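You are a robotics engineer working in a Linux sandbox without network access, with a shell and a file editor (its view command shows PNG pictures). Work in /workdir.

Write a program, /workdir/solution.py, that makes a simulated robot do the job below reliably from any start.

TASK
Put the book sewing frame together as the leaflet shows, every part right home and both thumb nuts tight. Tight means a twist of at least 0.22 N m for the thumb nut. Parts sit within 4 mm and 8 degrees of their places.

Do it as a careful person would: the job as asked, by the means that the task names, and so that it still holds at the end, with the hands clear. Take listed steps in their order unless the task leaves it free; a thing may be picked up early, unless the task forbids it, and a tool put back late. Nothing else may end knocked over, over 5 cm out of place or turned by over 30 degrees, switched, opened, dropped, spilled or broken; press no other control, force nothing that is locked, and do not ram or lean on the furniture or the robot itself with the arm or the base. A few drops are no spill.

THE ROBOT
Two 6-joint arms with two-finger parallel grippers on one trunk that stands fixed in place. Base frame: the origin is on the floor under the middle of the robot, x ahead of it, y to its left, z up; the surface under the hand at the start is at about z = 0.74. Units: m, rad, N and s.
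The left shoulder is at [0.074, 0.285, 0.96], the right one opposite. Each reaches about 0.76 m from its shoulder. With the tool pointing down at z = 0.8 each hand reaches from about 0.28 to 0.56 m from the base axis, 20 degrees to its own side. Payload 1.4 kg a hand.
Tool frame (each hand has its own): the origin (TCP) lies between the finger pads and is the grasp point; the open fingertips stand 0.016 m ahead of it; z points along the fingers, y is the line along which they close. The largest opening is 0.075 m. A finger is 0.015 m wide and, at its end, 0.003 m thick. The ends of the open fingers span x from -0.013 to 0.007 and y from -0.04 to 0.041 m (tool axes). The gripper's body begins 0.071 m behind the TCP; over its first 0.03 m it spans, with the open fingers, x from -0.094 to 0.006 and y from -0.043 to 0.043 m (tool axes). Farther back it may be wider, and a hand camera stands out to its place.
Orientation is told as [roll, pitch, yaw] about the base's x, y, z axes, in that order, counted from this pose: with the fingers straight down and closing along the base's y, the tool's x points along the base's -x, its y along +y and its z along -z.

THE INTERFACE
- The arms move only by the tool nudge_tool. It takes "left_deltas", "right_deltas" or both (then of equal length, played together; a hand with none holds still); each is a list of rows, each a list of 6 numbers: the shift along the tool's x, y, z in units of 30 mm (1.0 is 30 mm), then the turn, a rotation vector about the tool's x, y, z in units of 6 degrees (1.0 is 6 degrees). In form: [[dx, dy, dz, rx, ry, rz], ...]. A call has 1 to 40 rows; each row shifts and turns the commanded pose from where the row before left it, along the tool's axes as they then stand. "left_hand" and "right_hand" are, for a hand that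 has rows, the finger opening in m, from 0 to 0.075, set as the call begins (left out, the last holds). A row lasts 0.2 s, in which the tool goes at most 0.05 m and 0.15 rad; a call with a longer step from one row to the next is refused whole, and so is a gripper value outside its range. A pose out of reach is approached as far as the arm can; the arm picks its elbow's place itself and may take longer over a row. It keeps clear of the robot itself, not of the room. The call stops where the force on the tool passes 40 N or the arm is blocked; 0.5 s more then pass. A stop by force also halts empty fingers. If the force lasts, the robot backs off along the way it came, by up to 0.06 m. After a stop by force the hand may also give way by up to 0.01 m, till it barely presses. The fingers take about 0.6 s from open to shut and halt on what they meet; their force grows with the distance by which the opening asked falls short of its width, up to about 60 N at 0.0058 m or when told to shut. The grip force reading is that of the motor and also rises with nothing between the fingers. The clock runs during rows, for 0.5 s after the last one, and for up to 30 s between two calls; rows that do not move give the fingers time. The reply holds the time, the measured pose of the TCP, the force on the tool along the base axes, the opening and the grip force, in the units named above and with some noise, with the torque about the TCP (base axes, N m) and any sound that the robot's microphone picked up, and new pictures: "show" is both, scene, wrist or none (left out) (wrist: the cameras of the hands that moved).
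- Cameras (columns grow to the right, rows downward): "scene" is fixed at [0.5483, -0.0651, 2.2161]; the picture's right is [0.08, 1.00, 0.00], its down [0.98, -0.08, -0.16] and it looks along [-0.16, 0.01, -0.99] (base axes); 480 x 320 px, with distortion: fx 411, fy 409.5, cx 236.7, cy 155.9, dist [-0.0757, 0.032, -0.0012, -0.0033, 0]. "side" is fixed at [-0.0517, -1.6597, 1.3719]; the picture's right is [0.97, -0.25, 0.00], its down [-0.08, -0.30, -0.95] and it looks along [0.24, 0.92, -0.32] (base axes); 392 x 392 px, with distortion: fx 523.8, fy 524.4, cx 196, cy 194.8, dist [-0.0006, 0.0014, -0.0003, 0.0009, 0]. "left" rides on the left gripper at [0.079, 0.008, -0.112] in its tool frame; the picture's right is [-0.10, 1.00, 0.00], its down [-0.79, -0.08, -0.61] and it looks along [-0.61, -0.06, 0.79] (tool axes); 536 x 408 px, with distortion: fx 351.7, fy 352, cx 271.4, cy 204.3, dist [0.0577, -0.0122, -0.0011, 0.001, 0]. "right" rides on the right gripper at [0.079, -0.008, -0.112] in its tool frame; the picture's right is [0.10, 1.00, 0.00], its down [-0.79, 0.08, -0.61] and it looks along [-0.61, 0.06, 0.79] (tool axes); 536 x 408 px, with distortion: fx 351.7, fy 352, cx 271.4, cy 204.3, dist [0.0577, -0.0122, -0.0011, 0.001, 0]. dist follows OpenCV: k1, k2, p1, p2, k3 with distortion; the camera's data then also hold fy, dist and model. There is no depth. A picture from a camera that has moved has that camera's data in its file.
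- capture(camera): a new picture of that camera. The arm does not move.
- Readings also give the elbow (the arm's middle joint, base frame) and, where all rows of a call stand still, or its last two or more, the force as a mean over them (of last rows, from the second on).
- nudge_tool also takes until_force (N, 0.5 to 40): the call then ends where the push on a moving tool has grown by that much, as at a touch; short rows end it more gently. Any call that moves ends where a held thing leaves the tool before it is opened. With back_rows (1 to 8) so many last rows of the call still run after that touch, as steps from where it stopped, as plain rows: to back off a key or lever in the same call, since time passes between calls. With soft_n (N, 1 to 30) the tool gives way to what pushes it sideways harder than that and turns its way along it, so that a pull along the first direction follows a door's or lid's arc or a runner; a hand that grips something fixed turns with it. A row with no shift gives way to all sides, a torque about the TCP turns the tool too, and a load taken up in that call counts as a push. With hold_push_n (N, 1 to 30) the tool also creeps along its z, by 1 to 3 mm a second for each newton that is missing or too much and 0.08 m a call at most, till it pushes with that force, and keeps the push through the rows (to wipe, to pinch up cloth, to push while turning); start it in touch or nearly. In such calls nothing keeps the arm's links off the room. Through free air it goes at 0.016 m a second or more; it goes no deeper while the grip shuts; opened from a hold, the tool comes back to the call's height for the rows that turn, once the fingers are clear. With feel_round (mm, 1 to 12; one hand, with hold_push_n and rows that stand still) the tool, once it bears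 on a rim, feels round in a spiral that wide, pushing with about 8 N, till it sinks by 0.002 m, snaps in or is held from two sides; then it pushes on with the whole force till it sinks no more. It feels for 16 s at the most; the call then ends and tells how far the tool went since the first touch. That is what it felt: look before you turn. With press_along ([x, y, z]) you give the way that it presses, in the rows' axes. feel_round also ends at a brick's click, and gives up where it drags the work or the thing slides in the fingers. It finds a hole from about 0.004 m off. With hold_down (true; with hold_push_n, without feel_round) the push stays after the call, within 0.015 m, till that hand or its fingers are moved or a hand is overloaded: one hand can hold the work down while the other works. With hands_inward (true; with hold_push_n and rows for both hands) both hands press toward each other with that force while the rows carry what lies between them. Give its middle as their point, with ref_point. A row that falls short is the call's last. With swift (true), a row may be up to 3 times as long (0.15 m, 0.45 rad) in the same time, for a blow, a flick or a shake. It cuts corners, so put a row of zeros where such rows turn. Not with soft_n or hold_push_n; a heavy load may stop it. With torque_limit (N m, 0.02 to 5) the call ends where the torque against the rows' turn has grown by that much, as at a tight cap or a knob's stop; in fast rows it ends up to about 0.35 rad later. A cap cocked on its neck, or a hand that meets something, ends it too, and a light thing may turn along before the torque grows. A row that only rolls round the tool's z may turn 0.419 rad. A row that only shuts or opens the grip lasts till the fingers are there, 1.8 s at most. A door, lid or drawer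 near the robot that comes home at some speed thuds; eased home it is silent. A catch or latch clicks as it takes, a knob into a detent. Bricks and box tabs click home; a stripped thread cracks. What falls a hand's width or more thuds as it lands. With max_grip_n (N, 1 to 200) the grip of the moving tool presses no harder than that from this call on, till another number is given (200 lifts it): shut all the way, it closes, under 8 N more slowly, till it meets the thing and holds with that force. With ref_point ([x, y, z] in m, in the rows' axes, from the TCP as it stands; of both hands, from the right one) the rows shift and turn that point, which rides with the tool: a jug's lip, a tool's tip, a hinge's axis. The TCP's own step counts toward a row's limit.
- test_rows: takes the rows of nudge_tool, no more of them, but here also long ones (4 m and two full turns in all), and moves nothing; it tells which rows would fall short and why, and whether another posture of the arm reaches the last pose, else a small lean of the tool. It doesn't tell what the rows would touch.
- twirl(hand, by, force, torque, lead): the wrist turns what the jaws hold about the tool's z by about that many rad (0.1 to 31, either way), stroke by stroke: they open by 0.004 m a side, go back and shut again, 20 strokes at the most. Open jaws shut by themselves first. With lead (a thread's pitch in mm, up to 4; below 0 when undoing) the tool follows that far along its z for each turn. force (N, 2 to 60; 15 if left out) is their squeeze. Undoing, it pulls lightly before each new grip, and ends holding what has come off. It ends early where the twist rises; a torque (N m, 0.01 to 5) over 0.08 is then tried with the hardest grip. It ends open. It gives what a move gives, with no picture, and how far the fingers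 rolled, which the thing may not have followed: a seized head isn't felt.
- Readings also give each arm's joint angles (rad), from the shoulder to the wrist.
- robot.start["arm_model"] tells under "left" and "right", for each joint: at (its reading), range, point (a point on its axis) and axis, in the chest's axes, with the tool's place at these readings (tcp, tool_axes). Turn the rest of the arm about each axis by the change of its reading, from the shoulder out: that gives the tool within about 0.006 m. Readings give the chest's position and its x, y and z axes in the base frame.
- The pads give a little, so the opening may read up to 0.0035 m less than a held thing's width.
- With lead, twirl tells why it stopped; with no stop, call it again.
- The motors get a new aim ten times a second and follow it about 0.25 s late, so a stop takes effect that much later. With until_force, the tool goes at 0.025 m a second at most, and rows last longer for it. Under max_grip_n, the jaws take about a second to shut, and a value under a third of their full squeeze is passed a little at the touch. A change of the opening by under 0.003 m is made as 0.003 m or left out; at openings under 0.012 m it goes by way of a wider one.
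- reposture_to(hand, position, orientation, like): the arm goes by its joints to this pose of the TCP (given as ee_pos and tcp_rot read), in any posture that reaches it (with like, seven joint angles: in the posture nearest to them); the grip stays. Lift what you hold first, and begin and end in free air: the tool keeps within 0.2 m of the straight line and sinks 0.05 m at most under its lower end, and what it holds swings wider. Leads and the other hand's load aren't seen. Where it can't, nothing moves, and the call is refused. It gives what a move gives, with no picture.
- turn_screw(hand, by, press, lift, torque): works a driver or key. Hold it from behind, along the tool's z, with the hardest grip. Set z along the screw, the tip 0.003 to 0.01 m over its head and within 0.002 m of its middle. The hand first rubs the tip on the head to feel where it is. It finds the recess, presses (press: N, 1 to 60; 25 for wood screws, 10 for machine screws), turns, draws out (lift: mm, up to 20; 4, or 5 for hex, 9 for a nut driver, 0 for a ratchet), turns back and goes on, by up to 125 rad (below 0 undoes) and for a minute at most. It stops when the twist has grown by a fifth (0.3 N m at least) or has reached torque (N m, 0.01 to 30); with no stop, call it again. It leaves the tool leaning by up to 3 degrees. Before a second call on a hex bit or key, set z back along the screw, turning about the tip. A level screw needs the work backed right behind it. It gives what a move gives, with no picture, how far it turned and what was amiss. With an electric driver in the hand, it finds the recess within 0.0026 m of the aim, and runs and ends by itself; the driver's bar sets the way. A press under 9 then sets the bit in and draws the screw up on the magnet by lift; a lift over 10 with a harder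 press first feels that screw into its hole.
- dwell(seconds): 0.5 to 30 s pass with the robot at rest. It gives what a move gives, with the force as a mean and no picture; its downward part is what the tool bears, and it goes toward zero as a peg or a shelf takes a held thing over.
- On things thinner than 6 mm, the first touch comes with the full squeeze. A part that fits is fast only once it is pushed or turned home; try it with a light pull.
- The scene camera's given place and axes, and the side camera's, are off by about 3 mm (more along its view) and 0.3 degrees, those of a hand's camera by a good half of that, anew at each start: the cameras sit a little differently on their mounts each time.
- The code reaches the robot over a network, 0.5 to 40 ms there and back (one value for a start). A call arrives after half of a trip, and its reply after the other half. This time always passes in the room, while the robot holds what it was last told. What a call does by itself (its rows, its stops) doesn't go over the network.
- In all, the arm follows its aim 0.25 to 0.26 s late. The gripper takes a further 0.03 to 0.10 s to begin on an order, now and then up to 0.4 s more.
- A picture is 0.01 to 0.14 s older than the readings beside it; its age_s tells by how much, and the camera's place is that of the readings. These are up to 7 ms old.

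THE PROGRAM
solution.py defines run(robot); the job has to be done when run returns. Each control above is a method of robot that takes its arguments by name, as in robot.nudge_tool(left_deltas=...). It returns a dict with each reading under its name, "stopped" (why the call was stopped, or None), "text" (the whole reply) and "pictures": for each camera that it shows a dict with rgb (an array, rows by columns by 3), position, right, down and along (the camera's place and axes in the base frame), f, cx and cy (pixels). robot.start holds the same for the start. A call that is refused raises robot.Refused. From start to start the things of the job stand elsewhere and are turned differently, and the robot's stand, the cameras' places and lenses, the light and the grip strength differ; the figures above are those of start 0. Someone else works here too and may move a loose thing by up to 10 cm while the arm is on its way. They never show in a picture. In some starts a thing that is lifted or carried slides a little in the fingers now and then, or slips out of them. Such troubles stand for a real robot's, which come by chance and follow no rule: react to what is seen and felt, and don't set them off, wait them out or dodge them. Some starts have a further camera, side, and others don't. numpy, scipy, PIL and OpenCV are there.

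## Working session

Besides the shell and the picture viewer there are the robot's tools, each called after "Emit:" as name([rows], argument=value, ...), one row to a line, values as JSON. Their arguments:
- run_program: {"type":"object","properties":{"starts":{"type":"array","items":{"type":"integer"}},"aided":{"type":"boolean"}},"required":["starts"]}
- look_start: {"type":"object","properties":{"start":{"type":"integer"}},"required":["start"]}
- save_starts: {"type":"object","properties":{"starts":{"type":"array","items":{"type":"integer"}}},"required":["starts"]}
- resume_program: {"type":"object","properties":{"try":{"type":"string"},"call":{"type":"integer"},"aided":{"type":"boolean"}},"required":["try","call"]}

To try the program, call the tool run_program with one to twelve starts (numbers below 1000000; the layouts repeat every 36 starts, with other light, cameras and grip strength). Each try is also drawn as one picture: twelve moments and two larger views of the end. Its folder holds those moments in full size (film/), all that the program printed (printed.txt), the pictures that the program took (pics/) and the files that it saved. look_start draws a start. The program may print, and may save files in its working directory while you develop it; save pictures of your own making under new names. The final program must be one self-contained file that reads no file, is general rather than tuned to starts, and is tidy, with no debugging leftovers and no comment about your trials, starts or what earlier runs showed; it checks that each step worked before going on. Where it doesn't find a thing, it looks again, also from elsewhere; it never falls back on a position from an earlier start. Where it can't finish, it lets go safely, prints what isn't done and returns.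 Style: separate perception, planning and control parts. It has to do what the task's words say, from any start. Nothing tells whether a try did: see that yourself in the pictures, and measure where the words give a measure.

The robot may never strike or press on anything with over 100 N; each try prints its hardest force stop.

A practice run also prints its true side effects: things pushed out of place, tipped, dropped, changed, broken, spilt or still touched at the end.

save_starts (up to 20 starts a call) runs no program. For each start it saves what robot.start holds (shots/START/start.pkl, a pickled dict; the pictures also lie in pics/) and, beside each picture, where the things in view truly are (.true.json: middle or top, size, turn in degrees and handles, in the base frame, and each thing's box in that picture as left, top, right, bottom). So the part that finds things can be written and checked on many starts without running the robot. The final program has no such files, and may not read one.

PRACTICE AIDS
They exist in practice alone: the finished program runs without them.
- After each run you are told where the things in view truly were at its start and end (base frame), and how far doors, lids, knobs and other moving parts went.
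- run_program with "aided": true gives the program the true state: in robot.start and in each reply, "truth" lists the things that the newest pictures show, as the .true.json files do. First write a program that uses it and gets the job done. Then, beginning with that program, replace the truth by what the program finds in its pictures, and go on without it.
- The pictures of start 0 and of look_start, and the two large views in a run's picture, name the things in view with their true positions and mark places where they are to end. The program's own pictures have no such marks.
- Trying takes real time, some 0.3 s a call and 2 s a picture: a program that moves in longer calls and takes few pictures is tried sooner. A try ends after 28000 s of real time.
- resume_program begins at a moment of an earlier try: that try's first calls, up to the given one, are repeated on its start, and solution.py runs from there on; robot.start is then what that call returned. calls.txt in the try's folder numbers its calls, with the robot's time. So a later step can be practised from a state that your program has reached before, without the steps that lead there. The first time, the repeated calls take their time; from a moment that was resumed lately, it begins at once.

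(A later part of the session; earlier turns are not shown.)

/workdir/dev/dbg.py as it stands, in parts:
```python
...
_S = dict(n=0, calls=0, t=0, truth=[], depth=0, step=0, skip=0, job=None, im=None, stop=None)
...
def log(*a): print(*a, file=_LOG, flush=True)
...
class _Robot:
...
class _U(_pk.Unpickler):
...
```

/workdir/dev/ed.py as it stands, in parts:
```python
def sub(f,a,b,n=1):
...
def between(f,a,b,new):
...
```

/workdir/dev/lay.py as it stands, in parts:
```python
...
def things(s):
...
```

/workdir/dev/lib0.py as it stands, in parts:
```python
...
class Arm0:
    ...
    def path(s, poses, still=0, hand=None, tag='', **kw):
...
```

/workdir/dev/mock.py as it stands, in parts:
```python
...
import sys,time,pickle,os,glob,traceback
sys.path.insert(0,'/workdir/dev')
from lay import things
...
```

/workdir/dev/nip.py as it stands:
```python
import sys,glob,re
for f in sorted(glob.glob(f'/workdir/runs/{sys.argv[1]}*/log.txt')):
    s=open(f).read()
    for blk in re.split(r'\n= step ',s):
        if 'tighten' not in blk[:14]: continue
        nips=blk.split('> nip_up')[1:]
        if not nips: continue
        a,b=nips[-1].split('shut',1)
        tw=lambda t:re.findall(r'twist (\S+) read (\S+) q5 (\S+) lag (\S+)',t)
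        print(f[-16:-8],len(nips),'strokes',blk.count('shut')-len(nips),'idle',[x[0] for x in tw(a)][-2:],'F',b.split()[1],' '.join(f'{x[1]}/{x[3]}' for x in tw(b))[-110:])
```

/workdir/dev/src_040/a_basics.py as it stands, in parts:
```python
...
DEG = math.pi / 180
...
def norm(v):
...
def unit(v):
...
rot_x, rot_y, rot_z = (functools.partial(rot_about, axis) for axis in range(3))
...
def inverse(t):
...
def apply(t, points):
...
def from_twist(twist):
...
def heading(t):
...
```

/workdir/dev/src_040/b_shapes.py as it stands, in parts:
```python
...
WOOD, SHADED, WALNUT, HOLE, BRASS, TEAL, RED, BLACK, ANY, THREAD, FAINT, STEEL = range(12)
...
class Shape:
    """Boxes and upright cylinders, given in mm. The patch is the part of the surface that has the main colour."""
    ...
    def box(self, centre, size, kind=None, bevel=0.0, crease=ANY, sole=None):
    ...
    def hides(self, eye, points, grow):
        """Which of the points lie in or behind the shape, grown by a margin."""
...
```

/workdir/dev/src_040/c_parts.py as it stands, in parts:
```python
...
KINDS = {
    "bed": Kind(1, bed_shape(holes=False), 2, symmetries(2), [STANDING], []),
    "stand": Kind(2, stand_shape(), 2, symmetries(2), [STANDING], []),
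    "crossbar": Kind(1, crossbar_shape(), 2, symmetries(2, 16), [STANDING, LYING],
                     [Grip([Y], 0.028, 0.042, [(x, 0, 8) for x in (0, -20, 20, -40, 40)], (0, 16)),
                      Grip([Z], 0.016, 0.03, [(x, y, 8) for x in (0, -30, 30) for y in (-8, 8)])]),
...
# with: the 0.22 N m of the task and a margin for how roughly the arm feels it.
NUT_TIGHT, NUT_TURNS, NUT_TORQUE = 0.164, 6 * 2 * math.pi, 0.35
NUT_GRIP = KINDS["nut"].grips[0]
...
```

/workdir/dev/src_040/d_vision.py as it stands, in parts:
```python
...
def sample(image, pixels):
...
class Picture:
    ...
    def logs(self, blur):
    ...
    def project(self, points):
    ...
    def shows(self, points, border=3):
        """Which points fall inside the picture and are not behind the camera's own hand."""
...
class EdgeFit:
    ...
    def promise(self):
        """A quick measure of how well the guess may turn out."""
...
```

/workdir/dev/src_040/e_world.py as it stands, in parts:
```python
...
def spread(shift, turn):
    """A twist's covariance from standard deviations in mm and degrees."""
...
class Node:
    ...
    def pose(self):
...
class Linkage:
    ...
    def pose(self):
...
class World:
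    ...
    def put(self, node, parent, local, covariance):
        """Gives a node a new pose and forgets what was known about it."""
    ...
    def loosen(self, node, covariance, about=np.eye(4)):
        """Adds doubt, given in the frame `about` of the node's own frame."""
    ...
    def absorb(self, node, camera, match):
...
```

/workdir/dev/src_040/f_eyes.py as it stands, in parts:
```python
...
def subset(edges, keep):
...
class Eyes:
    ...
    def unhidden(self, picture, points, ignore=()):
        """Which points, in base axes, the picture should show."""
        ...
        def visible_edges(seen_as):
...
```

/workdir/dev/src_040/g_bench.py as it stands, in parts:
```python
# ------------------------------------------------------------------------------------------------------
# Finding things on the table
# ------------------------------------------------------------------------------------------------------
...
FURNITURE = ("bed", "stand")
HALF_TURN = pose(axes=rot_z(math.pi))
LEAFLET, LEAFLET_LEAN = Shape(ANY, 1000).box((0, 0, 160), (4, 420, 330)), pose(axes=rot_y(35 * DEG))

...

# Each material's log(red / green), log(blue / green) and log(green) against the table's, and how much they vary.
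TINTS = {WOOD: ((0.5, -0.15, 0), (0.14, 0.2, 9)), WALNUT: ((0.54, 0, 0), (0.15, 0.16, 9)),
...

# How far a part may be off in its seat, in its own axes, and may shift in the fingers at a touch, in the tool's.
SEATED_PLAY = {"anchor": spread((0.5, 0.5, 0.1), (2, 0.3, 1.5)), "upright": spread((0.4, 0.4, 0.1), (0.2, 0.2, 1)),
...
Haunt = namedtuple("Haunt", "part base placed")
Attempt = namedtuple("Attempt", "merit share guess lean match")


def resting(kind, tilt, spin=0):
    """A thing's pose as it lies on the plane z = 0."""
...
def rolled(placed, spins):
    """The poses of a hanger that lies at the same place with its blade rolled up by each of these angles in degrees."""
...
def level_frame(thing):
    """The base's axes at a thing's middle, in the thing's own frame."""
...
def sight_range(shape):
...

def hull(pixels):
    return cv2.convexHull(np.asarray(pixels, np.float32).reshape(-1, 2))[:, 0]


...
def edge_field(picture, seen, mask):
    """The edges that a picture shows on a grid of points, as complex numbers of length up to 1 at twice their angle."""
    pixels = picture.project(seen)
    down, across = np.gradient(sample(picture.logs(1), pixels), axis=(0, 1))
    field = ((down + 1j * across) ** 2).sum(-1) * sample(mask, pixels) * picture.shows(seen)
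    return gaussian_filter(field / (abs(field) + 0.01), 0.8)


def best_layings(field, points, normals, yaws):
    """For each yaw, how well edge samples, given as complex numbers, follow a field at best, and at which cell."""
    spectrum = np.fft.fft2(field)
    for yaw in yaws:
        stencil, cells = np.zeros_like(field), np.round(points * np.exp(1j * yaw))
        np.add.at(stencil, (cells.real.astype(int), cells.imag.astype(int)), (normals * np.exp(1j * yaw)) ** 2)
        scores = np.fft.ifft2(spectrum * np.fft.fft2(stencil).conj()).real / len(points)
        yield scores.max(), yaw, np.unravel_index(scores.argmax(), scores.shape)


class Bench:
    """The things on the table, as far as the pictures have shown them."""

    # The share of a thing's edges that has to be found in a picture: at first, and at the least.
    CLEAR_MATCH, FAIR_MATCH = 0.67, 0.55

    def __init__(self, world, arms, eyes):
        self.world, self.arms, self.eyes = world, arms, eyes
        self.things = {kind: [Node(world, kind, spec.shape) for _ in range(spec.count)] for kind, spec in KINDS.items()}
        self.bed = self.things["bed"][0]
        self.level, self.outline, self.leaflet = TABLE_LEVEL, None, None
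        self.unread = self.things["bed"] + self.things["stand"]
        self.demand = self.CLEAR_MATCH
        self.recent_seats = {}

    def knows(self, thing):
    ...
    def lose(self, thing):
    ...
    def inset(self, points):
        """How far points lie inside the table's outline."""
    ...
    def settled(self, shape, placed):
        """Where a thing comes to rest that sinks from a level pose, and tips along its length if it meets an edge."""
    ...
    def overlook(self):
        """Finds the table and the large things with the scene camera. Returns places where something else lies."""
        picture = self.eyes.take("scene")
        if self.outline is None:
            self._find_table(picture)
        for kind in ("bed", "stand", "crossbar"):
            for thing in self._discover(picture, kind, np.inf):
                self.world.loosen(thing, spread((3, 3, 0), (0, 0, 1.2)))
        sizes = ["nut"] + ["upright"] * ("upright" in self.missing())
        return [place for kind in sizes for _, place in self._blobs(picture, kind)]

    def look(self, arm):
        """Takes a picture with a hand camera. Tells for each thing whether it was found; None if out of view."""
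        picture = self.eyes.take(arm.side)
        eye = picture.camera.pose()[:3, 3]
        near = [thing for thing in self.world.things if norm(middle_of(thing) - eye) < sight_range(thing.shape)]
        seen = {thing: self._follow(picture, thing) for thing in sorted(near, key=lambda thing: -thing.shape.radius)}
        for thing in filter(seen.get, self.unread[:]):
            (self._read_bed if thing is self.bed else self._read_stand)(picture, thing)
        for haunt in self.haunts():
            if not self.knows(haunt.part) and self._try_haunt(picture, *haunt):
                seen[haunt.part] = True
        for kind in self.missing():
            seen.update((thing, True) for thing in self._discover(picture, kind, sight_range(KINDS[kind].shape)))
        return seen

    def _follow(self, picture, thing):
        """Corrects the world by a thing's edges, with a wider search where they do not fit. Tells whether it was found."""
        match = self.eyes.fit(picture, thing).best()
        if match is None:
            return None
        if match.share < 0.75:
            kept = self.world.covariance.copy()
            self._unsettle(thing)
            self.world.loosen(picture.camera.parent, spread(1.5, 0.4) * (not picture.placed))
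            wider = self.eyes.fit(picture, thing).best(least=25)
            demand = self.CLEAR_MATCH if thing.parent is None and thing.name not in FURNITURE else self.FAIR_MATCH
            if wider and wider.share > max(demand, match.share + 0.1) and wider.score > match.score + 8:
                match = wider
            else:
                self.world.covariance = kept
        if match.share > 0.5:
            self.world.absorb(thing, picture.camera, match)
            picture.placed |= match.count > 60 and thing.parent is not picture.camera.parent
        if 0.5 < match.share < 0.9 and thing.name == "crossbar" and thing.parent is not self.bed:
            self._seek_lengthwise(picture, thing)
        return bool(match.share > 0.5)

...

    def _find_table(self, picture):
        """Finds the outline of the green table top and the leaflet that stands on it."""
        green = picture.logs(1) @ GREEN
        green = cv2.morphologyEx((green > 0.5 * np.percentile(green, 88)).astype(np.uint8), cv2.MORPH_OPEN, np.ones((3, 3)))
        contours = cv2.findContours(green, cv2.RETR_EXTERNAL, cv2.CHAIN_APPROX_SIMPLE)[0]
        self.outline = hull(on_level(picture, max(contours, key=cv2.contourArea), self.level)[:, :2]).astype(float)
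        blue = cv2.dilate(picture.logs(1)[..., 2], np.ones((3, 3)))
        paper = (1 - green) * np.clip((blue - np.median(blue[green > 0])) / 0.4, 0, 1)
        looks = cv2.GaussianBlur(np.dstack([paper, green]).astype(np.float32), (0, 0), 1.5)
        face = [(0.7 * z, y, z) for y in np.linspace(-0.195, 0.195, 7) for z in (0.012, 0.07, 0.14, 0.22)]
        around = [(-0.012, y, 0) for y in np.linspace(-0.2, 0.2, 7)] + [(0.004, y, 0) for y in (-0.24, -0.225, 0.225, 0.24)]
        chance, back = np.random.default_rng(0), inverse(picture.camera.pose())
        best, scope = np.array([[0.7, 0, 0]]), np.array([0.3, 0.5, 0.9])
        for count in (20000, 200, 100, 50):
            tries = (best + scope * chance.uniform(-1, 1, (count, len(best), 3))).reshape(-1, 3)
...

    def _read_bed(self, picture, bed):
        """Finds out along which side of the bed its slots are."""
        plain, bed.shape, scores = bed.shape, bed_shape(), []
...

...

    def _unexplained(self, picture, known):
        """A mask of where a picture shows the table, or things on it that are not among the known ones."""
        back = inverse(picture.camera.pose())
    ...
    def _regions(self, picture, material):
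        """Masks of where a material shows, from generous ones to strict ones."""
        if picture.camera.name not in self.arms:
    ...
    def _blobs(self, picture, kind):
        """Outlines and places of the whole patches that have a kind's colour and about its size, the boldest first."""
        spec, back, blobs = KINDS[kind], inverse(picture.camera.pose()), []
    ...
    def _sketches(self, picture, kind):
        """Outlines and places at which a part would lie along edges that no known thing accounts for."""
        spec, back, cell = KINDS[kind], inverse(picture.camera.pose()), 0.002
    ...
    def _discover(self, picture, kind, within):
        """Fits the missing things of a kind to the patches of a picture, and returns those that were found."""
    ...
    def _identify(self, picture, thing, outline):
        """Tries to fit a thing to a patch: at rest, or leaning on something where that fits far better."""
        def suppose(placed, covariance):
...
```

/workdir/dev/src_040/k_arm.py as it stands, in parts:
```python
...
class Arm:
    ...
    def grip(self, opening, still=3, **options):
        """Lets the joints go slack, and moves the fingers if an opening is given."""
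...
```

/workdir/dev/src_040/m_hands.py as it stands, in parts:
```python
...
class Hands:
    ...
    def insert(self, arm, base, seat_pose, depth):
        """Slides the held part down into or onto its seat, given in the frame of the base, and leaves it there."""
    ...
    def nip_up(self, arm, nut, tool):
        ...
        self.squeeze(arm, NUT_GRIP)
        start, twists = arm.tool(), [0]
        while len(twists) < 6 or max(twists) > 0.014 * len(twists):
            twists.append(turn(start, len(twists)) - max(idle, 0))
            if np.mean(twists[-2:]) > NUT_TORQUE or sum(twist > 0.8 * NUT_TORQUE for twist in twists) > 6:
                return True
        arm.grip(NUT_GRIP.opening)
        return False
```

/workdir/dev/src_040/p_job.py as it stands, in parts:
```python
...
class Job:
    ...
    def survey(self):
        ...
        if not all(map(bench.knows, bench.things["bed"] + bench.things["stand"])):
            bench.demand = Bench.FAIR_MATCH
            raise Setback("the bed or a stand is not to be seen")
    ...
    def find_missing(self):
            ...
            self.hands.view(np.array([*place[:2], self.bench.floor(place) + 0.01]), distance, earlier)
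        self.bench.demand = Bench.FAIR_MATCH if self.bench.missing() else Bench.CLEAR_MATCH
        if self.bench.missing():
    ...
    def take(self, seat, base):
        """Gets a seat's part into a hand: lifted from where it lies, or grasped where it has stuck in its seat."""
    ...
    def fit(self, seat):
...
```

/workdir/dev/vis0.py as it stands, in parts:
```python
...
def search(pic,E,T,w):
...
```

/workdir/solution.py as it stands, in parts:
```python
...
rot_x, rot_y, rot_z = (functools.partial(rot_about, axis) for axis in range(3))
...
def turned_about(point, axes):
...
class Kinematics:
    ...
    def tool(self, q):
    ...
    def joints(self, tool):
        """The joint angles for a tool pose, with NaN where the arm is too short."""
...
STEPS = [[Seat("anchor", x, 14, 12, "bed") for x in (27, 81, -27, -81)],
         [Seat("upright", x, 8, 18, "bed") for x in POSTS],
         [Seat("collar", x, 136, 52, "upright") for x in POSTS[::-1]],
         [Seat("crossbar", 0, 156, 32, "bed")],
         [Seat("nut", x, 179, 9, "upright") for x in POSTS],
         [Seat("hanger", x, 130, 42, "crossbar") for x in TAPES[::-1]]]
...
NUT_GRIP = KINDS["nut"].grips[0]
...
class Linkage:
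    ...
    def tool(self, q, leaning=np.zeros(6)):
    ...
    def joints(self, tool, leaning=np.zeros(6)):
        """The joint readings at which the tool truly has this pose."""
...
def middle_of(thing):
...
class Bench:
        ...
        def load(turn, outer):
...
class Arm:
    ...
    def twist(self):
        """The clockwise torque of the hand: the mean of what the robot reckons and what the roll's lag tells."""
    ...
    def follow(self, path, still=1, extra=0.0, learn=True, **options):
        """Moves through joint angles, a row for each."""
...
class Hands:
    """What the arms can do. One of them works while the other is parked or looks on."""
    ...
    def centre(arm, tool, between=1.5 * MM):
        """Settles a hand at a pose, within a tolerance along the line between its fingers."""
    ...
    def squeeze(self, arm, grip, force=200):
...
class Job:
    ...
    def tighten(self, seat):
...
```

```bash
cd /workdir; sed -n 1,32p dev/dbg.py | cut -c1-240
```

```text
# ---- development aids (not part of the final program) ----
import pickle as _pk, time as _tm, traceback as _tb
np.set_printoptions(precision=1, suppress=True, linewidth=190)
_S = dict(n=0, calls=0, t=0, truth=[], depth=0, step=0, skip=0, job=None, im=None, stop=None)
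_LOG = open('log.txt', 'w')
def log(*a): print(*a, file=_LOG, flush=True)
def show(T): return f"{T[:3, 3] * 1e3} {rot_vector(T) / DEG}"
class _Robot:
    def __init__(s, r): s.r = r; s.start = r.start; s.Refused = r.Refused
    def __getattr__(s, k):
        def f(**kw):
            _S['calls'] += 1
            try: r = getattr(s.r, k)(**kw)
            except s.Refused as e: log('  !! refused', k, e); raise
            _S['t'] = r.get('t', _S['t'])
            if k == 'capture': _S['truth'] = r.get('truth') or []
            else:
                odd = [l for l in r['text'].split('\n') if not l.startswith(('left_', 'right_', 'chest', 't:')) and 'joints allow' not in l and 'stops so far' not in l]
                if odd: log('  !!', _S['calls'], k, odd)
            return r
        return f
def _flush():
    if _S['im'] is not None: cv2.imwrite(f"d{_S['n']:03d}_{_S['cam']}.jpg", _S['im'][..., ::-1], [1, 80]); _S['im'] = None
def _wrap(cls, name):
    def deco(g):
        f = getattr(cls, name); setattr(cls, name, lambda *a, **k: g(f, *a, **k)); getattr(cls, name).__name__ = name
    return deco
@_wrap(Eyes, 'picture')
def _(f, self, name, data):
    _flush(); p = f(self, name, data); _S['n'] += 1; p.n = _S['n']; _S['data'] = data; _S['pic'] = p
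```

```bash
cd /workdir; cat > dev/e16.py <<'EOF'
def run(robot):
    _S.update(dump=False, robot=_Robot(robot), t0=_tm.time())
    job, _ = _U(open('/workdir/runs/040_start114/s17.pkl', 'rb')).load()
    def nip(self, arm, nut, tool):
        def turn(start, steps):
            arm.follow([arm.joints(turned_about(middle_of(nut), rot_z(-0.02 * steps)) @ start)], still=2, learn=False)
            return arm.twist()
        self.centre(arm, turned_about(middle_of(nut), rot_z(-1.2)) @ tool)
        self.centre(arm, turned_about(middle_of(nut), rot_z(-1.2)) @ tool)
        self.squeeze(arm, NUT_GRIP); start = arm.tool()
        log('UNDO')
        for k in range(1, 19): turn(start, -2 * k)
        log('DO')
        for k in range(-17, 45):
            if turn(start, 2 * k) > 1.3: break
        return True
    Hands.nip_up = nip
    try: job.tighten(STEPS[4][1])
    except Exception: log(_tb.format_exc())
EOF
cat src/[a-p]_*.py dev/dbg.py dev/e16.py > solution.py
```

```text
(no output)
```

Emit:
resume_program(try="040_start114", call=756, aided=true)

```text
start 114: the program ran to its end; ended at 1424 s after 95 calls; force stops 0; side effects: none; picture: runs/041_start114/film.png
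truly, at the start (base frame, m): frame bed middle [0.611, 0.065, 0.753], turned -90.0 degrees; tape anchor middle [0.46, 0.337, 0.773], turned -92.0 degrees; tape hanger middle [0.533, 0.541, 0.747], turned -68.0 degrees; tape anchor middle [0.458, 0.277, 0.773], turned -92.0 degrees; tape hanger middle [0.613, 0.338, 0.747], turned -137.0 degrees; tape anchor middle [0.403, -0.257, 0.773], turned -70.0 degrees; tape hanger middle [0.331, -0.079, 0.747], turned 50.0 degrees; tape anchor middle [0.383, -0.201, 0.773], turned -70.0 degrees; tape hanger middle [0.588, -0.239, 0.747], turned -107.0 degrees; upright middle [0.537, 0.397, 0.84], turned -92.0 degrees; height collar middle [0.464, 0.399, 0.778], turned -92.0 degrees; upright middle [0.495, -0.29, 0.84], turned -70.0 degrees; height collar middle [0.426, -0.315, 0.778], turned -70.0 degrees; crossbar middle [0.383, 0.152, 0.748], turned 97.0 degrees; thumb nut middle [0.681, 0.32, 0.749], turned 2.0 degrees; thumb nut middle [0.42, -0.091, 0.749], turned -73.0 degrees
truly, at the end (base frame, m): frame bed middle [0.429, 0.071, 0.753], turned -91.0 degrees; tape anchor middle [0.39, 0.154, 0.771], turned -91.0 degrees; tape hanger middle [0.502, 0.501, 0.747], turned -134.0 degrees; tape anchor middle [0.389, 0.1, 0.771], turned -91.0 degrees; tape hanger middle [0.4, 0.613, 0.747], turned -129.0 degrees; tape anchor middle [0.387, -0.009, 0.771], turned -91.0 degrees; tape hanger middle [0.421, 0.534, 0.747], turned -149.0 degrees; tape anchor middle [0.388, 0.045, 0.771], turned -91.0 degrees; tape hanger middle [0.377, -0.48, 0.747], turned 166.0 degrees; upright middle [0.391, 0.204, 0.838], turned -93.0 degrees; height collar middle [0.392, 0.205, 0.886], turned 178.0 degrees; upright middle [0.386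, -0.06, 0.839], turned -4.0 degrees; height collar middle [0.387, -0.06, 0.887], turned -95.0 degrees; crossbar middle [0.389, 0.073, 0.904], turned 89.0 degrees; thumb nut middle [0.391, 0.205, 0.921], turned -32.0 degrees; thumb nut middle [0.386, -0.059, 0.922], turned -73.0 degrees
```

```bash
cd /workdir; grep "twist\|!!\|DO\|shut\|Error" runs/041_start114/log.txt | awk '/twist/{printf "%s:%s/%s(%s) ", $6,$4,$8,substr($10,4,3); next}{print "\n" substr($0,1,200)}'
```

```text
    shut 0.0339 56.8

UNDO
-0.40:-0.33/-45(339) -0.44:-0.31/-45(339) -0.49:-0.24/-34(339) -0.53:-0.16/-28(339) -0.58:-0.13/-23(339) -0.62:-0.13/-17(339) -0.66:-0.11/-21(339) -0.70:-0.09/-17(339) -0.74:-0.14/-17(339) -0.78:-0.11/-17(339) -0.82:-0.05/-19(339) -0.86:-0.08/-16(339) -0.90:-0.05/-17(339) -0.95:-0.1/-15(339) -0.99:-0.08/-16(339) -1.03:-0.11/-13(339) -1.07:-0.05/-17(339) -1.11:-0.08/-15(339) 
DO
-1.06:0.08/16(339) -1.01:0.06/11(339) -0.97:0.1/8(339) -0.94:0.07/16(339) -0.90:0.11/17(339) -0.86:0.07/21(339) -0.82:0.09/22(339) -0.78:0.1/18(339) -0.74:0.14/23(339) -0.70:0.14/21(339) -0.66:0.09/24(339) -0.62:0.17/22(339) -0.58:0.17/20(339) -0.55:0.16/27(339) -0.51:0.27/26(339) -0.48:0.23/36(339) -0.44:0.32/43(339) -0.41:0.36/47(339) -0.37:0.48/52(339) -0.34:0.53/55(339) -0.31:0.6/64(339) -0.28:0.67/72(339) -0.24:0.74/77(339) -0.21:0.77/85(339) -0.18:0.83/94(339) -0.15:0.92/102(339) -0.12:0.96/109(339) -0.08:0.99/115(341) -0.05:1.06/114(342) 0.02:0.75/91(344) 0.06:0.76/88(346) 0.11:0.65/76(347) 0.16:0.56/67(347) 0.21:0.44/50(347) 0.26:0.35/41(346) 0.32:0.21/25(342) 0.35:0.24/29(339) 0.37:0.42/49(339) 0.40:0.58/63(338) 0.42:0.71/80(338) 0.45:0.87/90(338) 0.49:0.87/96(339) 0.51:1.03/107(341) 0.56:0.92/97(344) 0.62:0.82/85(346) 0.66:0.71/80(347) 0.71:0.64/69(347) 0.77:0.51/58(347) 0.83:0.25/32(346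) 0.87:0.27/36(342) 0.92:0.15/26(341) 0.95:0.28/37(339) 0.98:0.4/50(338) 1.00:0.65/71(338) 1.02:0.75/84(338) 1.06:0.88/91(339) 1.09:0.93/101(339) 1.14:0.88/94(342) 1.19:0.79/88(344) 1.23:0.79/81(346) 1.28:0.6/74(346) 1.37:0.11/28(339) 
```

```bash
cd /workdir; cat > /tmp/p1.py <<'EOF'
import sys; sys.path.insert(0,'/workdir/dev')
from ed import *
sub('src/c_parts.py','6 * 2 * math.pi, 0.35','6 * 2 * math.pi, 0.45')
between('src/m_hands.py','        start, twists = arm.tool(), [0]',None,'''        start, twists = arm.tool(), [0]
        while len(twists) < 6 or max(twists) > 0.014 * len(twists):
            twists.append(turn(start, len(twists)) - max(idle, 0))
            if np.mean(twists[-2:]) > NUT_TORQUE:
                return True
        if sum(twist > 0.7 * NUT_TORQUE for twist in twists) > 6:
            return True
        arm.grip(NUT_GRIP.opening)
        return False


''')
EOF
python /tmp/p1.py; cat src/[a-p]*.py | awk '{l=length($0); if(l>120)a++; if(l>125)b++; if(l>130)c++} END{print a,b,c}'; cat src/a_basics.py
```

```text
52 25 7
"""Puts the book sewing frame together: anchors, uprights, collars, crossbar, thumb nuts, hangers.

Units are m, rad and N. A pose is a 4 x 4 matrix, and a twist is a shift followed by a rotation vector. Most of the
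geometry also takes arrays of poses or postures.
"""
import contextlib
import functools
import itertools
import math
from collections import namedtuple

import cv2
import numpy as np
from scipy.ndimage import gaussian_filter, gaussian_filter1d, minimum_filter1d
from scipy.spatial.transform import Rotation

# ======================================================================================================
# Geometry
# ======================================================================================================

MM = 0.001
DEG = math.pi / 180
X, Y, Z = np.eye(3)
SIDES = {"left": 1, "right": -1}


class Setback(Exception):
    """A step did not work out."""


class Awkward(Setback):
    """A part has to be laid down and taken anew."""


class Missing(Setback):
    """A thing does not show where it should be."""

    def __init__(self, thing):
        super().__init__(f"the {thing.name} is not where it was")
        self.thing = thing


def norm(v):
    return np.linalg.norm(v, axis=-1)


def unit(v):
    v = np.asarray(v, float)
    return v / np.maximum(norm(v), 1e-12)[..., None]


def rot_about(axis, angle):
    a, b = (axis + 1) % 3, (axis + 2) % 3
    out = np.zeros(np.shape(angle) + (3, 3))
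    out[..., axis, axis] = 1
    out[..., a, a] = out[..., b, b] = np.cos(angle)
    out[..., a, b], out[..., b, a] = -np.sin(angle), np.sin(angle)
    return out


rot_x, rot_y, rot_z = (functools.partial(rot_about, axis) for axis in range(3))


def rot(vector):
    return cv2.Rodrigues(np.array(vector, float))[0]


def rot_vector(matrix):
    skew = np.array([matrix[2, 1] - matrix[1, 2], matrix[0, 2] - matrix[2, 0], matrix[1, 0] - matrix[0, 1]]) / 2
    sine, cosine = math.sqrt(skew @ skew), (matrix[0, 0] + matrix[1, 1] + matrix[2, 2] - 1) / 2
    if cosine < -0.99:
        return Rotation.from_matrix(matrix[:3, :3]).as_rotvec()
    return skew if sine < 1e-9 else skew * math.atan2(sine, cosine) / sine


def pose(place=(0, 0, 0), axes=np.eye(3)):
    out = np.zeros(max(np.shape(place)[:-1], np.shape(axes)[:-2], key=len) + (4, 4))
    out[..., :3, :3], out[..., :3, 3], out[..., 3, 3] = axes, place, 1
    return out


def inverse(t):
    axes = t[..., :3, :3].swapaxes(-1, -2)
    return pose(-(axes @ t[..., :3, 3:])[..., 0], axes)


def apply(t, points):
    return np.asarray(points) @ t[..., :3, :3].swapaxes(-1, -2) + (t[..., :3, 3] if np.ndim(points) == 1 else t[..., None, :3, 3])


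def from_twist(twist):
    return pose(twist[:3], rot(twist[3:6]))


def twist_between(a, b):
    """The twist, in the axes of a, that takes pose a to pose b."""
    step = inverse(a) @ b
    return np.concatenate([step[:3, 3], rot_vector(step)])


def nearest(poses, t):
    return min(poses, key=lambda option: norm(twist_between(option, t)))


def heading(t):
    return math.atan2(t[1, 0], t[0, 0])


def turned_about(point, axes):
    return pose(point - axes @ point, axes)


# ------------------------------------------------------------------------------------------------------
# The arms. Joints: base yaw, shoulder, elbow, wrist pitch, wrist yaw, roll.
# ------------------------------------------------------------------------------------------------------

LINKS = np.array([[0.02, 0, 0], [0, 0, 0.264], [-0.06, 0, 0.245], [0, 0, 0.074], [0, 0, 0], [0.044, 0, 0.1663]])
JOINT_AXES = (2, 1, 1, 1, 0, 2)
FINGERS_DOWN = np.diag([-1.0, 1.0, -1.0])


class Kinematics:
    def __init__(self, base):
        self.base = np.asarray(base, float)

    def frames(self, q):
        """The places of the six joints and the TCP, and the axes of the link behind each joint."""
        places, axes, turn = [self.base], [], np.eye(3)
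        for k, (axis, link) in enumerate(zip(JOINT_AXES, LINKS)):
            turn = turn @ rot_about(axis, q[..., k])
            axes.append(turn)
            places.append(places[-1] + turn @ link)
        return places, axes

    def tool(self, q):
        places, axes = self.frames(q)
        return pose(places[-1], axes[-1])

    def jacobian(self, q):
        places, axes = self.frames(q)
        lines = np.array([a[:, k] for a, k in zip(axes, JOINT_AXES)])
        return np.vstack([np.cross(lines, places[-1] - np.array(places[:-1])).T, lines.T])

    def joints(self, tool):
        """The joint angles for a tool pose, with NaN where the arm is too short."""
        x, y, z = np.moveaxis(apply(tool, -LINKS[5]) - self.base, -1, 0)
        yaw = np.arctan2(y, x)
        m = rot_z(-yaw) @ tool[..., :3, :3]
        pitch = np.arctan2(m[..., 0, 2], m[..., 2, 2]) % (2 * math.pi)
        out = np.hypot(x, y) - LINKS[0, 0] - LINKS[3, 2] * np.sin(pitch)
        up = z - LINKS[3, 2] * np.cos(pitch)
        upper, fore = LINKS[1, 2], norm(LINKS[2])
        cosine = (out * out + up * up - upper * upper - fore * fore) / (2 * upper * fore)
        bend = np.arccos(np.where(abs(cosine) <= 1, cosine, np.nan))
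        shoulder = np.arctan2(out, up) - np.arctan2(fore * np.sin(bend), upper + fore * cosine)
        elbow = bend + math.atan2(-LINKS[2, 0], LINKS[2, 2])
        return np.stack([yaw, shoulder, elbow, pitch - shoulder - elbow, np.arcsin(np.clip(-m[..., 1, 2], -1, 1)),
                         np.arctan2(m[..., 1, 0], m[..., 1, 1])], -1)
```

```bash
cd /workdir; grep -n -A3 "_wrap(Bench" dev/dbg.py | cut -c1-200; cat src/[a-p]*.py > /tmp/all.py; for f in src/[a-p]*.py; do awk -v f=$(basename $f .py) 'length($0)>120{print substr(f,1,1) NR ":" $0}' $f; done | grep -v "^g" | sed 's/:  */: /'
```

```text
62:@_wrap(Bench, 'look')
63-def _(f, self, arm):
64-    if _S.get('dump'):
65-        import io; b = io.BytesIO(); _P(b).dump((self, arm))
--
69:@_wrap(Bench, 'overlook')
70-def _(f, self):
71-    r = f(self); _report(self, {}); log('  overlook', [tuple(np.round(p[:2] * 100).astype(int).tolist()) for p in r]); _pk.dump((self.outline, self.leaflet), open('table.pkl', 'wb'))
72-    back = inverse(_S['pic'].camera.pose())
a88: return np.asarray(points) @ t[..., :3, :3].swapaxes(-1, -2) + (t[..., :3, 3] if np.ndim(points) == 1 else t[..., None, :3, 3])
b36: """One sample of the edge between two faces with the given normals. crease is its kind where both of them show."""
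b136: bright = sum((facing > 0) & (2 * facing * (face @ up) >= sight @ up) for face, facing in ((first, a), (second, b)))
c92: [Grip(ALL_ROUND, 0.03, 0.044, [(0, 0, 10)], (0, 20)), Grip([Z], 0.02, 0.034, OFF_CENTRE + 10 * Z, risk=1),
c95: [Grip(ALL_ROUND, 0.036, 0.05, [(0, 0, 9)], (0, 18)), Grip([Z], 0.018, 0.032, OFF_CENTRE + 9 * Z, risk=1),
c156: camera = [[x, 0, -0.124, 0.016] for x in np.linspace(-0.01, 0.07, 9)] + [[0.086, y, -0.121, 0.022] for y in (-0.008, 0.008)]
h86: return np.where(gaps.min(1) > 0.03 * self.reserve - 0.001, (np.maximum(1 - gaps / 0.01, 0) ** 2).mean(1), np.inf)
h129: shifts = np.array([0.025 * Z, 0.06 * Z, 0.13 * Z, 0.03 * back, 0.08 * back, 0.02 * Z - 0.08 * aside, 0.04 * (aside + Z)])
i18:FROM_ABOVE, ASLANT, FROM_THE_SIDE = (0.36, 0.06, 0.2, 0.5, 0.65, 0.8, 0.95), (1.1, 0.95, 1.25, 1.4, 1.55), (1.4, 1.1, 1.25, 1.55)
i35: return [(KINDS["bed"].shape, bed)] + [(KINDS[other.kind].shape, bed @ seat_on_bed(other)) for other in done if other != seat]
i49: hand = [(HAND_BULK, other.tool())] + [(FINGER_BULK, other.tool() @ pose(way * (other.opening / 2 + 0.004))) for way in (Y, -Y)]
i55: at one of the spots of its picture, and at one of the slants from the vertical, the nearer to the first the better."""
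i61: planner, screens = Planner(arm, bench.level, bodies_of(bench) + others, WIDEST), Room([(TRUNK, np.eye(4))] + things + others)
i65: sighting = pose(mount[:3, 3] + ahead * distance * reach[:, None], np.stack([across, np.cross(ahead, across), ahead], -1))
i96: cost = 2 / (len(run) * STROKE_STEP) + 1.5 * grasp[0, 2] ** 2 + 3 * (np.maximum(1.5 - q[run, 0, 2], 0) ** 2).mean()
i128: moves = np.array(list(itertools.product(np.arange(-0.24, 0.061, 0.03), np.linspace(-0.12, 0.12, 9), (-0.25, 0, 0.25))))
i148: spots = pose(places, rot_z(chance.uniform(0, 2 * math.pi, count))) @ pose(-apply(rest, shape.middle) * [1, 1, 0]) @ rest
i177: options.append(step._replace(cost=step.cost + min(onward(left), 50) + cramped + norm((spot - part.pose())[:3, 3])))
k32: self.covariance += min(1.0, distance / 0.25) * ((0.7 * self.DOUBT[:, :, None]) ** 2 * np.eye(2) - self.covariance)
k169: """Steps toward a pose, by as few joints as will do, till the weighted miss at a point of the hand is under 1."""
k178: left = norm((effects @ changes[..., None])[..., 0] - miss) ** 2 + 0.5 * ((effects * SCATTER) ** 2).sum((1, 2))
l36: off = np.concatenate([self.foot() - apply(self.seat(), self.sole), rot_vector(self.part.pose() @ inverse(self.seat()))])
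l46: tolerance = [0.5 * MM, 0.5 * MM, 2.2 * MM, 0.03, 1.5 * MM / max(self.span, 0.05), 0.5 * MM / max(self.span, 0.02) if self.span else 0.1]
m8: shifts, turns = draws[:, :2] * 0.55 * MM + draws[:, 2:3] * sight[:2], draws[:, 3] * (0.004 + 0.25 * MM / max(span, 0.007))
m65: arm, tool = plan_view(self.bench, point, distance, arms or [arm for arm in self.arms if not arm.held], earlier, slants)
m207: """Hunts for the way in: first alone, if the hand's own camera sees enough, and then with the other looking on."""
m242: self.world.constrain(part, fitting.base, np.eye(6)[:2], twist_between(part.pose(), fitting.seat())[:2], 0.6 * MM)
m264: seen = self.view(middle_of(part), distance, earlier, slants=ASLANT) if sightings else self.bench.look(fitting.arm)
m301: moved = pose((arm.tool() - start)[:3, 3] * [1, 1, 0]) @ turned_about(start[:3, 3], rot_z(heading(arm.tool() @ inverse(start))))
p73: if distances and self.hands.view(middle_of(thing) + 0.015 * Z, distances[0], earlier, [arm]).get(thing):
p122: tops = [apply(thing.pose(), x * thing.shape.radius * X) for thing in bench.world.things if thing.name in FURNITURE for x in (-0.5, 0.5)]
p124: yield from nearest_first(place + self.chance.uniform(-0.035, 0.035, 3) * [1, 1, 0] for place in grid + tops * bool(last))
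p136: taken = [(bench.bed.shape, placed) for placed in slide(bed, site, 7)] if norm((bed - site)[:3, 3]) > 0.02 else []
p149: used = [self.parts[other] for other in SEATS[:SEATS.index(seat) + 1] if other in self.filled or other.kind != seat.kind]
p157: return onward(placed) + 0.4 * sum(gaps([(part.shape, placed)], t.shape, t.pose()[None])[0] < 0.015 for t in movable)
```

```bash
cd /workdir; cat > src/g_search.py <<'EOF'
# ------------------------------------------------------------------------------------------------------
# Searching a picture for things whose place is not known
# ------------------------------------------------------------------------------------------------------

LEAFLET, LEAFLET_LEAN = Shape(ANY, 1000).box((0, 0, 160), (4, 420, 330)), pose(axes=rot_y(35 * DEG))

# What makes wood and red things stand out from the table in log(red, green, blue), even in a coarse picture.
HUES = {WOOD: (2, -1, 0), WALNUT: (1, -1, 0), RED: (1.2, -1, 0)}

# Each material's log(red / green), log(blue / green) and log(green) against the table's, and how much they vary.
TINTS = {WOOD: ((0.5, -0.15, 0), (0.14, 0.2, 9)), WALNUT: ((0.54, 0, 0), (0.15, 0.16, 9)),
         BRASS: ((0.5, -0.77, 0), (0.25, 0.55, 9)), TEAL: ((-0.16, 0.28, 0), (0.2, 0.14, 9)),
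         RED: ((1.06, 0.11, 0), (0.38, 0.2, 9)), BLACK: ((0.25, 0.23, -1.1), (0.16, 0.16, 0.85))}
GREEN = np.float32([-0.7, 1, -0.3])

Attempt = namedtuple("Attempt", "merit share guess lean match")


def hull(pixels):
    return cv2.convexHull(np.asarray(pixels, np.float32).reshape(-1, 2))[:, 0]


def centroid(polygon):
    moments = cv2.moments(polygon)
    return np.array([moments["m10"], moments["m01"]]) / moments["m00"] if moments["m00"] > 1 else polygon.mean(0)


def overlap(a, b):
    shared = cv2.intersectConvexConvex(a, b)[0]
    return shared / max(cv2.contourArea(a) + cv2.contourArea(b) - shared, 1e-6)


def on_level(picture, pixels, level):
    lens = picture.camera.pose()
    rays = picture.rays(pixels) @ lens[:3, :3].T
    return lens[:3, 3] + rays * ((level - lens[2, 3]) / np.minimum(rays[:, 2:], -0.05))


def edge_field(picture, seen, mask):
    """The edges that a picture shows on a grid of points, as complex numbers of length up to 1 at twice their angle."""
    pixels = picture.project(seen)
    down, across = np.gradient(sample(picture.logs(1), pixels), axis=(0, 1))
    field = ((down + 1j * across) ** 2).sum(-1) * sample(mask, pixels) * picture.shows(seen)
    return gaussian_filter(field / (abs(field) + 0.01), 0.8)


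def best_layings(field, points, normals, yaws):
    """For each yaw, how well edge samples, given as complex numbers, follow a field at best, and at which cell."""
    spectrum = np.fft.fft2(field)
    for yaw in yaws:
        stencil, cells = np.zeros_like(field), np.round(points * np.exp(1j * yaw))
        np.add.at(stencil, (cells.real.astype(int), cells.imag.astype(int)), (normals * np.exp(1j * yaw)) ** 2)
        scores = np.fft.ifft2(spectrum * np.fft.fft2(stencil).conj()).real / len(points)
        yield scores.max(), yaw, np.unravel_index(scores.argmax(), scores.shape)


def table_top(picture):
    """A mask of where the scene picture shows the green table."""
    green = picture.logs(1) @ GREEN
    return cv2.morphologyEx((green > 0.5 * np.percentile(green, 88)).astype(np.uint8), cv2.MORPH_OPEN, np.ones((3, 3)))


class Search:
    """Looks for things in one picture: patches of their colour or edges suggest poses, which are then fitted."""

    def __init__(self, bench, picture):
        self.bench, self.world, self.picture = bench, bench.world, picture
        self.close = picture.camera.name in bench.arms

    def table(self):
        """The table's outline."""
        contours = cv2.findContours(table_top(self.picture), cv2.RETR_EXTERNAL, cv2.CHAIN_APPROX_SIMPLE)[0]
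        return hull(on_level(self.picture, max(contours, key=cv2.contourArea), self.bench.level)[:, :2]).astype(float)

    def leaflet(self):
        """The pose of the leaflet that stands on the table."""
        green, blue = table_top(self.picture), cv2.dilate(self.picture.logs(1)[..., 2], np.ones((3, 3)))
        paper = (1 - green) * np.clip((blue - np.median(blue[green > 0])) / 0.4, 0, 1)
        looks = cv2.GaussianBlur(np.dstack([paper, green]).astype(np.float32), (0, 0), 1.5)
        face = [(0.7 * z, y, z) for y in np.linspace(-0.195, 0.195, 7) for z in (0.012, 0.07, 0.14, 0.22)]
        around = [(-0.012, y, 0) for y in np.linspace(-0.2, 0.2, 7)]
        around += [(0.004, y, 0) for y in (-0.24, -0.225, 0.225, 0.24)]
        chance, best, scope = np.random.default_rng(0), np.array([[0.7, 0, 0]]), np.array([0.3, 0.5, 0.9])
        for count in (20000, 200, 100, 50):
            tries = (best + scope * chance.uniform(-1, 1, (count, len(best), 3))).reshape(-1, 3)
            poses = pose(tries * [1, 1, 0] + self.bench.level * Z, rot_z(tries[:, 2]))
            values = sample(looks, self.picture.project(self._seen(poses, np.array(face + around))))
            scores = values[:, :len(face), 0].mean(1) + values[:, len(face):, 1].mean(1)
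            order = np.argsort(-scores * (self.bench.inset(apply(poses, 0.1 * X)) > 0))
            best, scope = tries[order[:30]], scope / 6
        return poses[order[0]]

    def discover(self, kind):
        """Fits the missing things of a kind to the picture's patches, and returns those that were found."""
        lost, found = [thing for thing in self.bench.things[kind] if not self.bench.knows(thing)], []
        within = sight_range(KINDS[kind].shape) if self.close else np.inf
        wood_on_wood = self.close and kind in ("upright", "crossbar")
        methods = (self.blobs, self._sketches)[:1 + wood_on_wood]
        for outline, place in (patch for method in methods if lost for patch in method(kind)):
            thing = min(lost, key=lambda thing: norm(middle_of(thing) - place), default=None)
            fresh = all(norm(middle_of(other) - place) > 0.5 * other.shape.radius for other in found)
            sight = self.picture.camera.pose()[:3, 3] - place
            if thing and fresh and norm(sight) < min(within, 2.5 * sight[2]) and self._identify(thing, outline):
                lost.remove(thing)
                found.append(thing)
        return found

    def _seen(self, placed, points):
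        return apply(inverse(self.picture.camera.pose()) @ placed, points)

    def _silhouette(self, placed, points):
        """The outline of a thing's points, cut off at the picture's border."""
        return hull(np.clip(self.picture.project(self._seen(placed, points)), 0, self.picture.size - 1))

    def _unexplained(self, known):
        """A mask of where the picture shows the table, or things on it that are not among the known ones."""
        bench, picture = self.bench, self.picture
        grid = np.stack(np.meshgrid(*(np.arange(2, size, 4) for size in picture.size)), -1)
        places = on_level(picture, grid, bench.level + 0.01)
        free = bench.inset(places) > -0.025
        free &= (abs(apply(inverse(bench.leaflet), places) - 0.2 * X) > [0.18, 0.2, 1]).any(-1)
        if self.close:
            to_sheet = inverse(bench.leaflet @ LEAFLET_LEAN)
            free &= ~LEAFLET.hides(apply(to_sheet, picture.camera.pose()[:3, 3]), apply(to_sheet, places), 0.008)
        mask = cv2.resize(free.reshape(grid.shape[:2]).astype(np.uint8), picture.size.tolist()) * (1 - picture.covered)
        for seen in (self._seen(thing.pose(), thing.shape.surface) for thing in known):
            if (seen[:, 2] > 0.02).any():
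                outline = np.round(hull(picture.project(seen[seen[:, 2] > 0.02]))).astype(np.int32)
                cv2.polylines(cv2.fillConvexPoly(mask, outline, 0), [outline], True, 0, 3)
        return mask

    def _regions(self, material):
        """Masks of where a material shows, from generous ones to strict ones."""
        if not self.close:
            mask, hue = self._unexplained(self.world.things), self.picture.logs(1) @ np.float32(HUES[material])
            return [mask * (hue > level) for level in np.linspace(*np.percentile(hue[mask > 0], [40, 100]), 14)[2:-1]]
        alike = [thing for thing in self.world.things if material in (WOOD, WALNUT) or thing.name not in FURNITURE]
        mask, logs, (tint, scope) = self._unexplained(alike), self.picture.logs(1.5), TINTS[material]
        tints, green = logs @ np.float32([[1, 0, 0], [-1, -1, 1], [0, 1, 0]]), logs @ GREEN
        table = np.median(tints[green >= min(0.12, green.max())], 0)
        strangeness = norm((tints - table - tint) / scope)
        return [mask * (strangeness < level) for level in np.linspace(1.1, 0.6, 6)]

    def blobs(self, kind):
        """Outlines and places of the whole patches that have a kind's colour and about its size, the boldest first."""
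        picture, shape, blobs = self.picture, KINDS[kind].shape, []
        sides = np.sort(np.ptp(shape.surface, axis=0))
        footprints = [apply(resting(kind, *rest), shape.patch)[:, :2] for rest in KINDS[kind].rests]
        least = np.sort(np.ptp(footprints, axis=1)).min(0)
        for region in self._regions(shape.kind):
            for contour in cv2.findContours(region, cv2.RETR_LIST, cv2.CHAIN_APPROX_SIMPLE)[0]:
                area, outline = -cv2.contourArea(contour, True), hull(contour)
                if area < max(3, 0.6 * cv2.contourArea(outline)):
                    continue
                place = on_level(picture, centroid(outline), self.bench.level + 0.027 + sides[0] / 2)[0]
                place = on_level(picture, centroid(outline), self.bench.floor(place) + sides[0] / 2)[0]
                scale = picture.focal[0] / self._seen(np.eye(4), place)[2]
                area, length = area / scale ** 2, max(cv2.minAreaRect(outline)[1]) / scale
                if 0.4 * least.prod() < area < 2 * sides[1:].prod() and 0.65 * least[1] < length < 1.6 * sides[2]:
                    same = next((b for b in blobs if norm(b[0][1] - place) < 0.4 * sides[1:].mean()), None)
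                    if same is None:
                        blobs.append(same := [])
                    same.append((outline, place))
        for outline, place in (same[len(same) // 2] for same in sorted(blobs, key=len, reverse=True)[:8]):
            if picture.shows(picture.rays(outline + 3 * unit(outline - centroid(outline))), 0).all():
                yield outline, place

    def _sketches(self, kind):
        """Outlines and places at which a part would lie along edges that no known thing accounts for."""
        picture, shape, back, cell = self.picture, KINDS[kind].shape, inverse(self.picture.camera.pose()), 0.002
        mask, rest = self._unexplained([]), resting(kind, *KINDS[kind].rests[0])
        for thing in self.world.things:
            drawn = self.bench.eyes.fit(picture, thing).visible_edges(back @ thing.pose()).points
            for pixel in np.round(picture.project(self._seen(thing.pose(), drawn))).astype(int).tolist():
                cv2.circle(mask, pixel, 4, 0, -1)
        middle = on_level(picture, picture.size * [0.5, 0.3], self.bench.level + 0.027)
        grid = middle + cell * np.mgrid[-128:128, -128:128, :1].T[0].swapaxes(0, 1)
        edges = shape.edges(apply(inverse(rest), 10 * Z))
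        edges = subset(edges, (edges.kinds != FAINT) & (abs(edges.outward @ rest[2, :3]) < 0.3))
        rest[:2, 3] -= apply(rest, shape.middle)[:2]
        points, normals = apply(rest, edges.points) @ [1, 1j, 0] / cell, edges.outward @ rest[:3, :3].T @ [1, 1j, 0]
        field, yaws, kept = edge_field(picture, apply(back, grid), mask), np.linspace(0, 2 * math.pi, 162)[1:], []
        for score, yaw, index in sorted(best_layings(field, points, normals, yaws), reverse=True):
            outline = self._silhouette(pose(grid[index] - 0.013 * Z, rot_z(yaw)) @ rest, shape.patch)
            if score > 0.15 and all(overlap(outline, other) < 0.4 for other, _ in kept):
                kept.append((outline, grid[index]))
        return kept[:3]

    def _guesses(self, thing, outline):
        """The resting poses in which a thing would fill a patch's outline, turned as little as may be from before."""
        bench, picture, spec, guesses = self.bench, self.picture, KINDS[thing.name], {}
        above, patch = on_level(picture, centroid(outline), bench.level + 0.035)[0], spec.shape.patch
        for rest, floor in itertools.product(spec.rests, {bench.level, bench.floor(above)}):
            span = math.pi / (spec.turns if rest[0] % 180 == 0 else 1)
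            for yaw in heading(thing.local) + np.arange(-span, span, min(0.26, 0.016 / spec.shape.radius)):
                flat = pose(axes=rot_z(yaw)) @ resting(thing.name, *rest)
                middle = apply(flat, patch).mean(0)
                flat[:3, 3] += on_level(picture, centroid(outline), floor + middle[2])[0] - middle
                for _ in range(4):
                    placed = bench.settled(spec.shape, flat)
                    drawn, level = self._silhouette(placed, patch), apply(placed, patch)[:, 2].mean()
                    wanted, got = on_level(picture, [centroid(outline), centroid(drawn)], level)
                    flat[:3, 3] += wanted - got
                guesses[rest, yaw, round(placed[2, 3], 2)] = overlap(drawn, outline), placed
        enough = max(0.4, max(share for share, _ in guesses.values()) - 0.012 / spec.shape.radius - 0.02)
        return [placed for share, placed in guesses.values() if share >= enough]

    def _identify(self, thing, outline):
        """Tries to fit a thing to a patch: at rest, or leaning on something where that fits far better."""
        def suppose(placed, covariance):
            self.world.put(thing, None, placed, spread(0, (0, 0, hanger * (3 + 4 * on_edge(placed)))))
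            self.world.loosen(thing, covariance, level_frame(thing))
            return bench.eyes.fit(self.picture, thing)

        def on_edge(placed):
            return hanger and abs(placed[2, 0]) > 0.2

        def in_view(placed):
            return bench.eyes.unhidden(self.picture, apply(placed, thing.shape.surface), (thing,)).mean() > 0.8

        def sunk(placed):
            points = apply(placed, thing.shape.surface)
            return ((points[:, 2] < bench.floor(points) - 0.003) & (bench.inset(points) > 0.01)).any()

        def attempt(guess, lean=spread(0, 0)):
            if tries and tries[0].share > 0.88 and not on_edge(tries[0].guess):
                return
            match = suppose(guess, seed + lean).best(least=55 if hanger else 25)
            if match and not (may_lean and sunk(guess @ from_twist(match.twist))):
                share = match.share - 0.1 * lean.any()
                merit = (share - 0.2 - 0.06 * on_edge(guess)) * match.count ** 0.3
                tries.append(Attempt(merit, share, guess, lean, match))
                tries.sort(key=lambda entry: -entry.merit)

        bench, former, size, tries = self.bench, thing.local, thing.shape.radius, []
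        seed = spread((2 + 15 * size, 2 + 15 * size, 0), (0, 0, min(8, 0.4 / size)))
        hanger, may_lean = thing.name == "hanger", self.close and thing.name not in FURNITURE
        guesses = [guess for guess in self._guesses(thing, outline) if not self.close or in_view(guess)]
        for guess in sorted(guesses, key=lambda guess: -suppose(guess, seed).promise()):
            if len(tries) < 3 or all(abs(guess[2, 2] - entry.guess[2, 2]) > 0.05 for entry in tries):
                attempt(guess)
        lying = [entry.guess @ from_twist(entry.match.twist) for entry in tries if abs(entry.guess[2, 2]) < 0.5]
        for guess in rolled(lying[0], (0, 18, 42, 66, 90, 114, 138, 162)) if hanger and lying else ():
            attempt(guess)
        for entry in tries[:3] if may_lean else ():
            attempt(entry.guess, spread((0, 0, 2 + 40 * size), (10, 10, 0)))
        if not tries or tries[0].share < (bench.demand if self.close else FAIR_MATCH):
            bench.lose(thing)
            thing.local = former
            return False
        suppose(tries[0].guess, spread((20, 20, 0), (0, 0, 10)) + tries[0].lean)
        self.world.absorb(thing, self.picture.camera, tries[0].match)
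        return True


EOF
cat > /tmp/p1.py <<'EOF'
import sys; sys.path.insert(0,'/workdir/dev')
from ed import *
g='src/g_bench.py'
between(g,'\n    def _unexplained',None,'\n\n')
between(g,'    def _find_table','    def _read_bed','')
between(g,'def hull(','class Bench','')
between(g,'LEAFLET, LEAFLET_LEAN','# How far a part may be off','''
# The share of a thing's edges that has to be found in a picture: at first, and at the least.
CLEAR_MATCH, FAIR_MATCH = 0.67, 0.55

''')
sub(g,'Attempt = namedtuple("Attempt", "merit share guess lean match")\n','')
sub(g,'''    # The share of a thing's edges that has to be found in a picture: at first, and at the least.
    CLEAR_MATCH, FAIR_MATCH = 0.67, 0.55

''','')
sub(g,'self.CLEAR_MATCH','CLEAR_MATCH',9); sub(g,'self.FAIR_MATCH','FAIR_MATCH',9)
sub('src/p_job.py','Bench.FAIR_MATCH','FAIR_MATCH',9); sub('src/p_job.py','Bench.CLEAR_MATCH','CLEAR_MATCH',9)
sub(g,'# Finding things on the table','# Keeping track of the things on the table')
sub(g,'''        picture = self.eyes.take("scene")
        if self.outline is None:
            self._find_table(picture)
''','''        search = Search(self, self.eyes.take("scene"))
        if self.outline is None:
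            self.outline = search.table()
            self.leaflet = search.leaflet()
''')
sub(g,'self._discover(picture, kind, np.inf)','search.discover(kind)')
sub(g,'self._blobs(picture, kind)','search.blobs(kind)')
sub(g,'self._discover(picture, kind, sight_range(KINDS[kind].shape))','Search(self, picture).discover(kind)')
EOF
python /tmp/p1.py; awk 'length($0)>120{print FILENAME NR ":" $0}' src/g*.py| sed 's/:  */: /'
```

```text
src/g_bench.py78: """Where lost parts may stand: in the seat that they left or were bound for or, an upright, just where it fell."""
src/g_bench.py82: haunts.append(Haunt(part, None, self.settled(part.shape, pose(middle_of(part), rot_z(heading(part.local))))))
src/g_bench.py100: return [kind for kind, things in self.things.items() if kind not in waiting and not all(map(self.knows, things))]
src/g_bench.py124: turns = turned_about(points.mean(0), Rotation.from_rotvec(tips * abs(tips) * np.cross(length, Z)).as_matrix())
src/g_bench.py156: """Corrects the world by a thing's edges, with a wider search where they do not fit. Tells whether it was found."""
```

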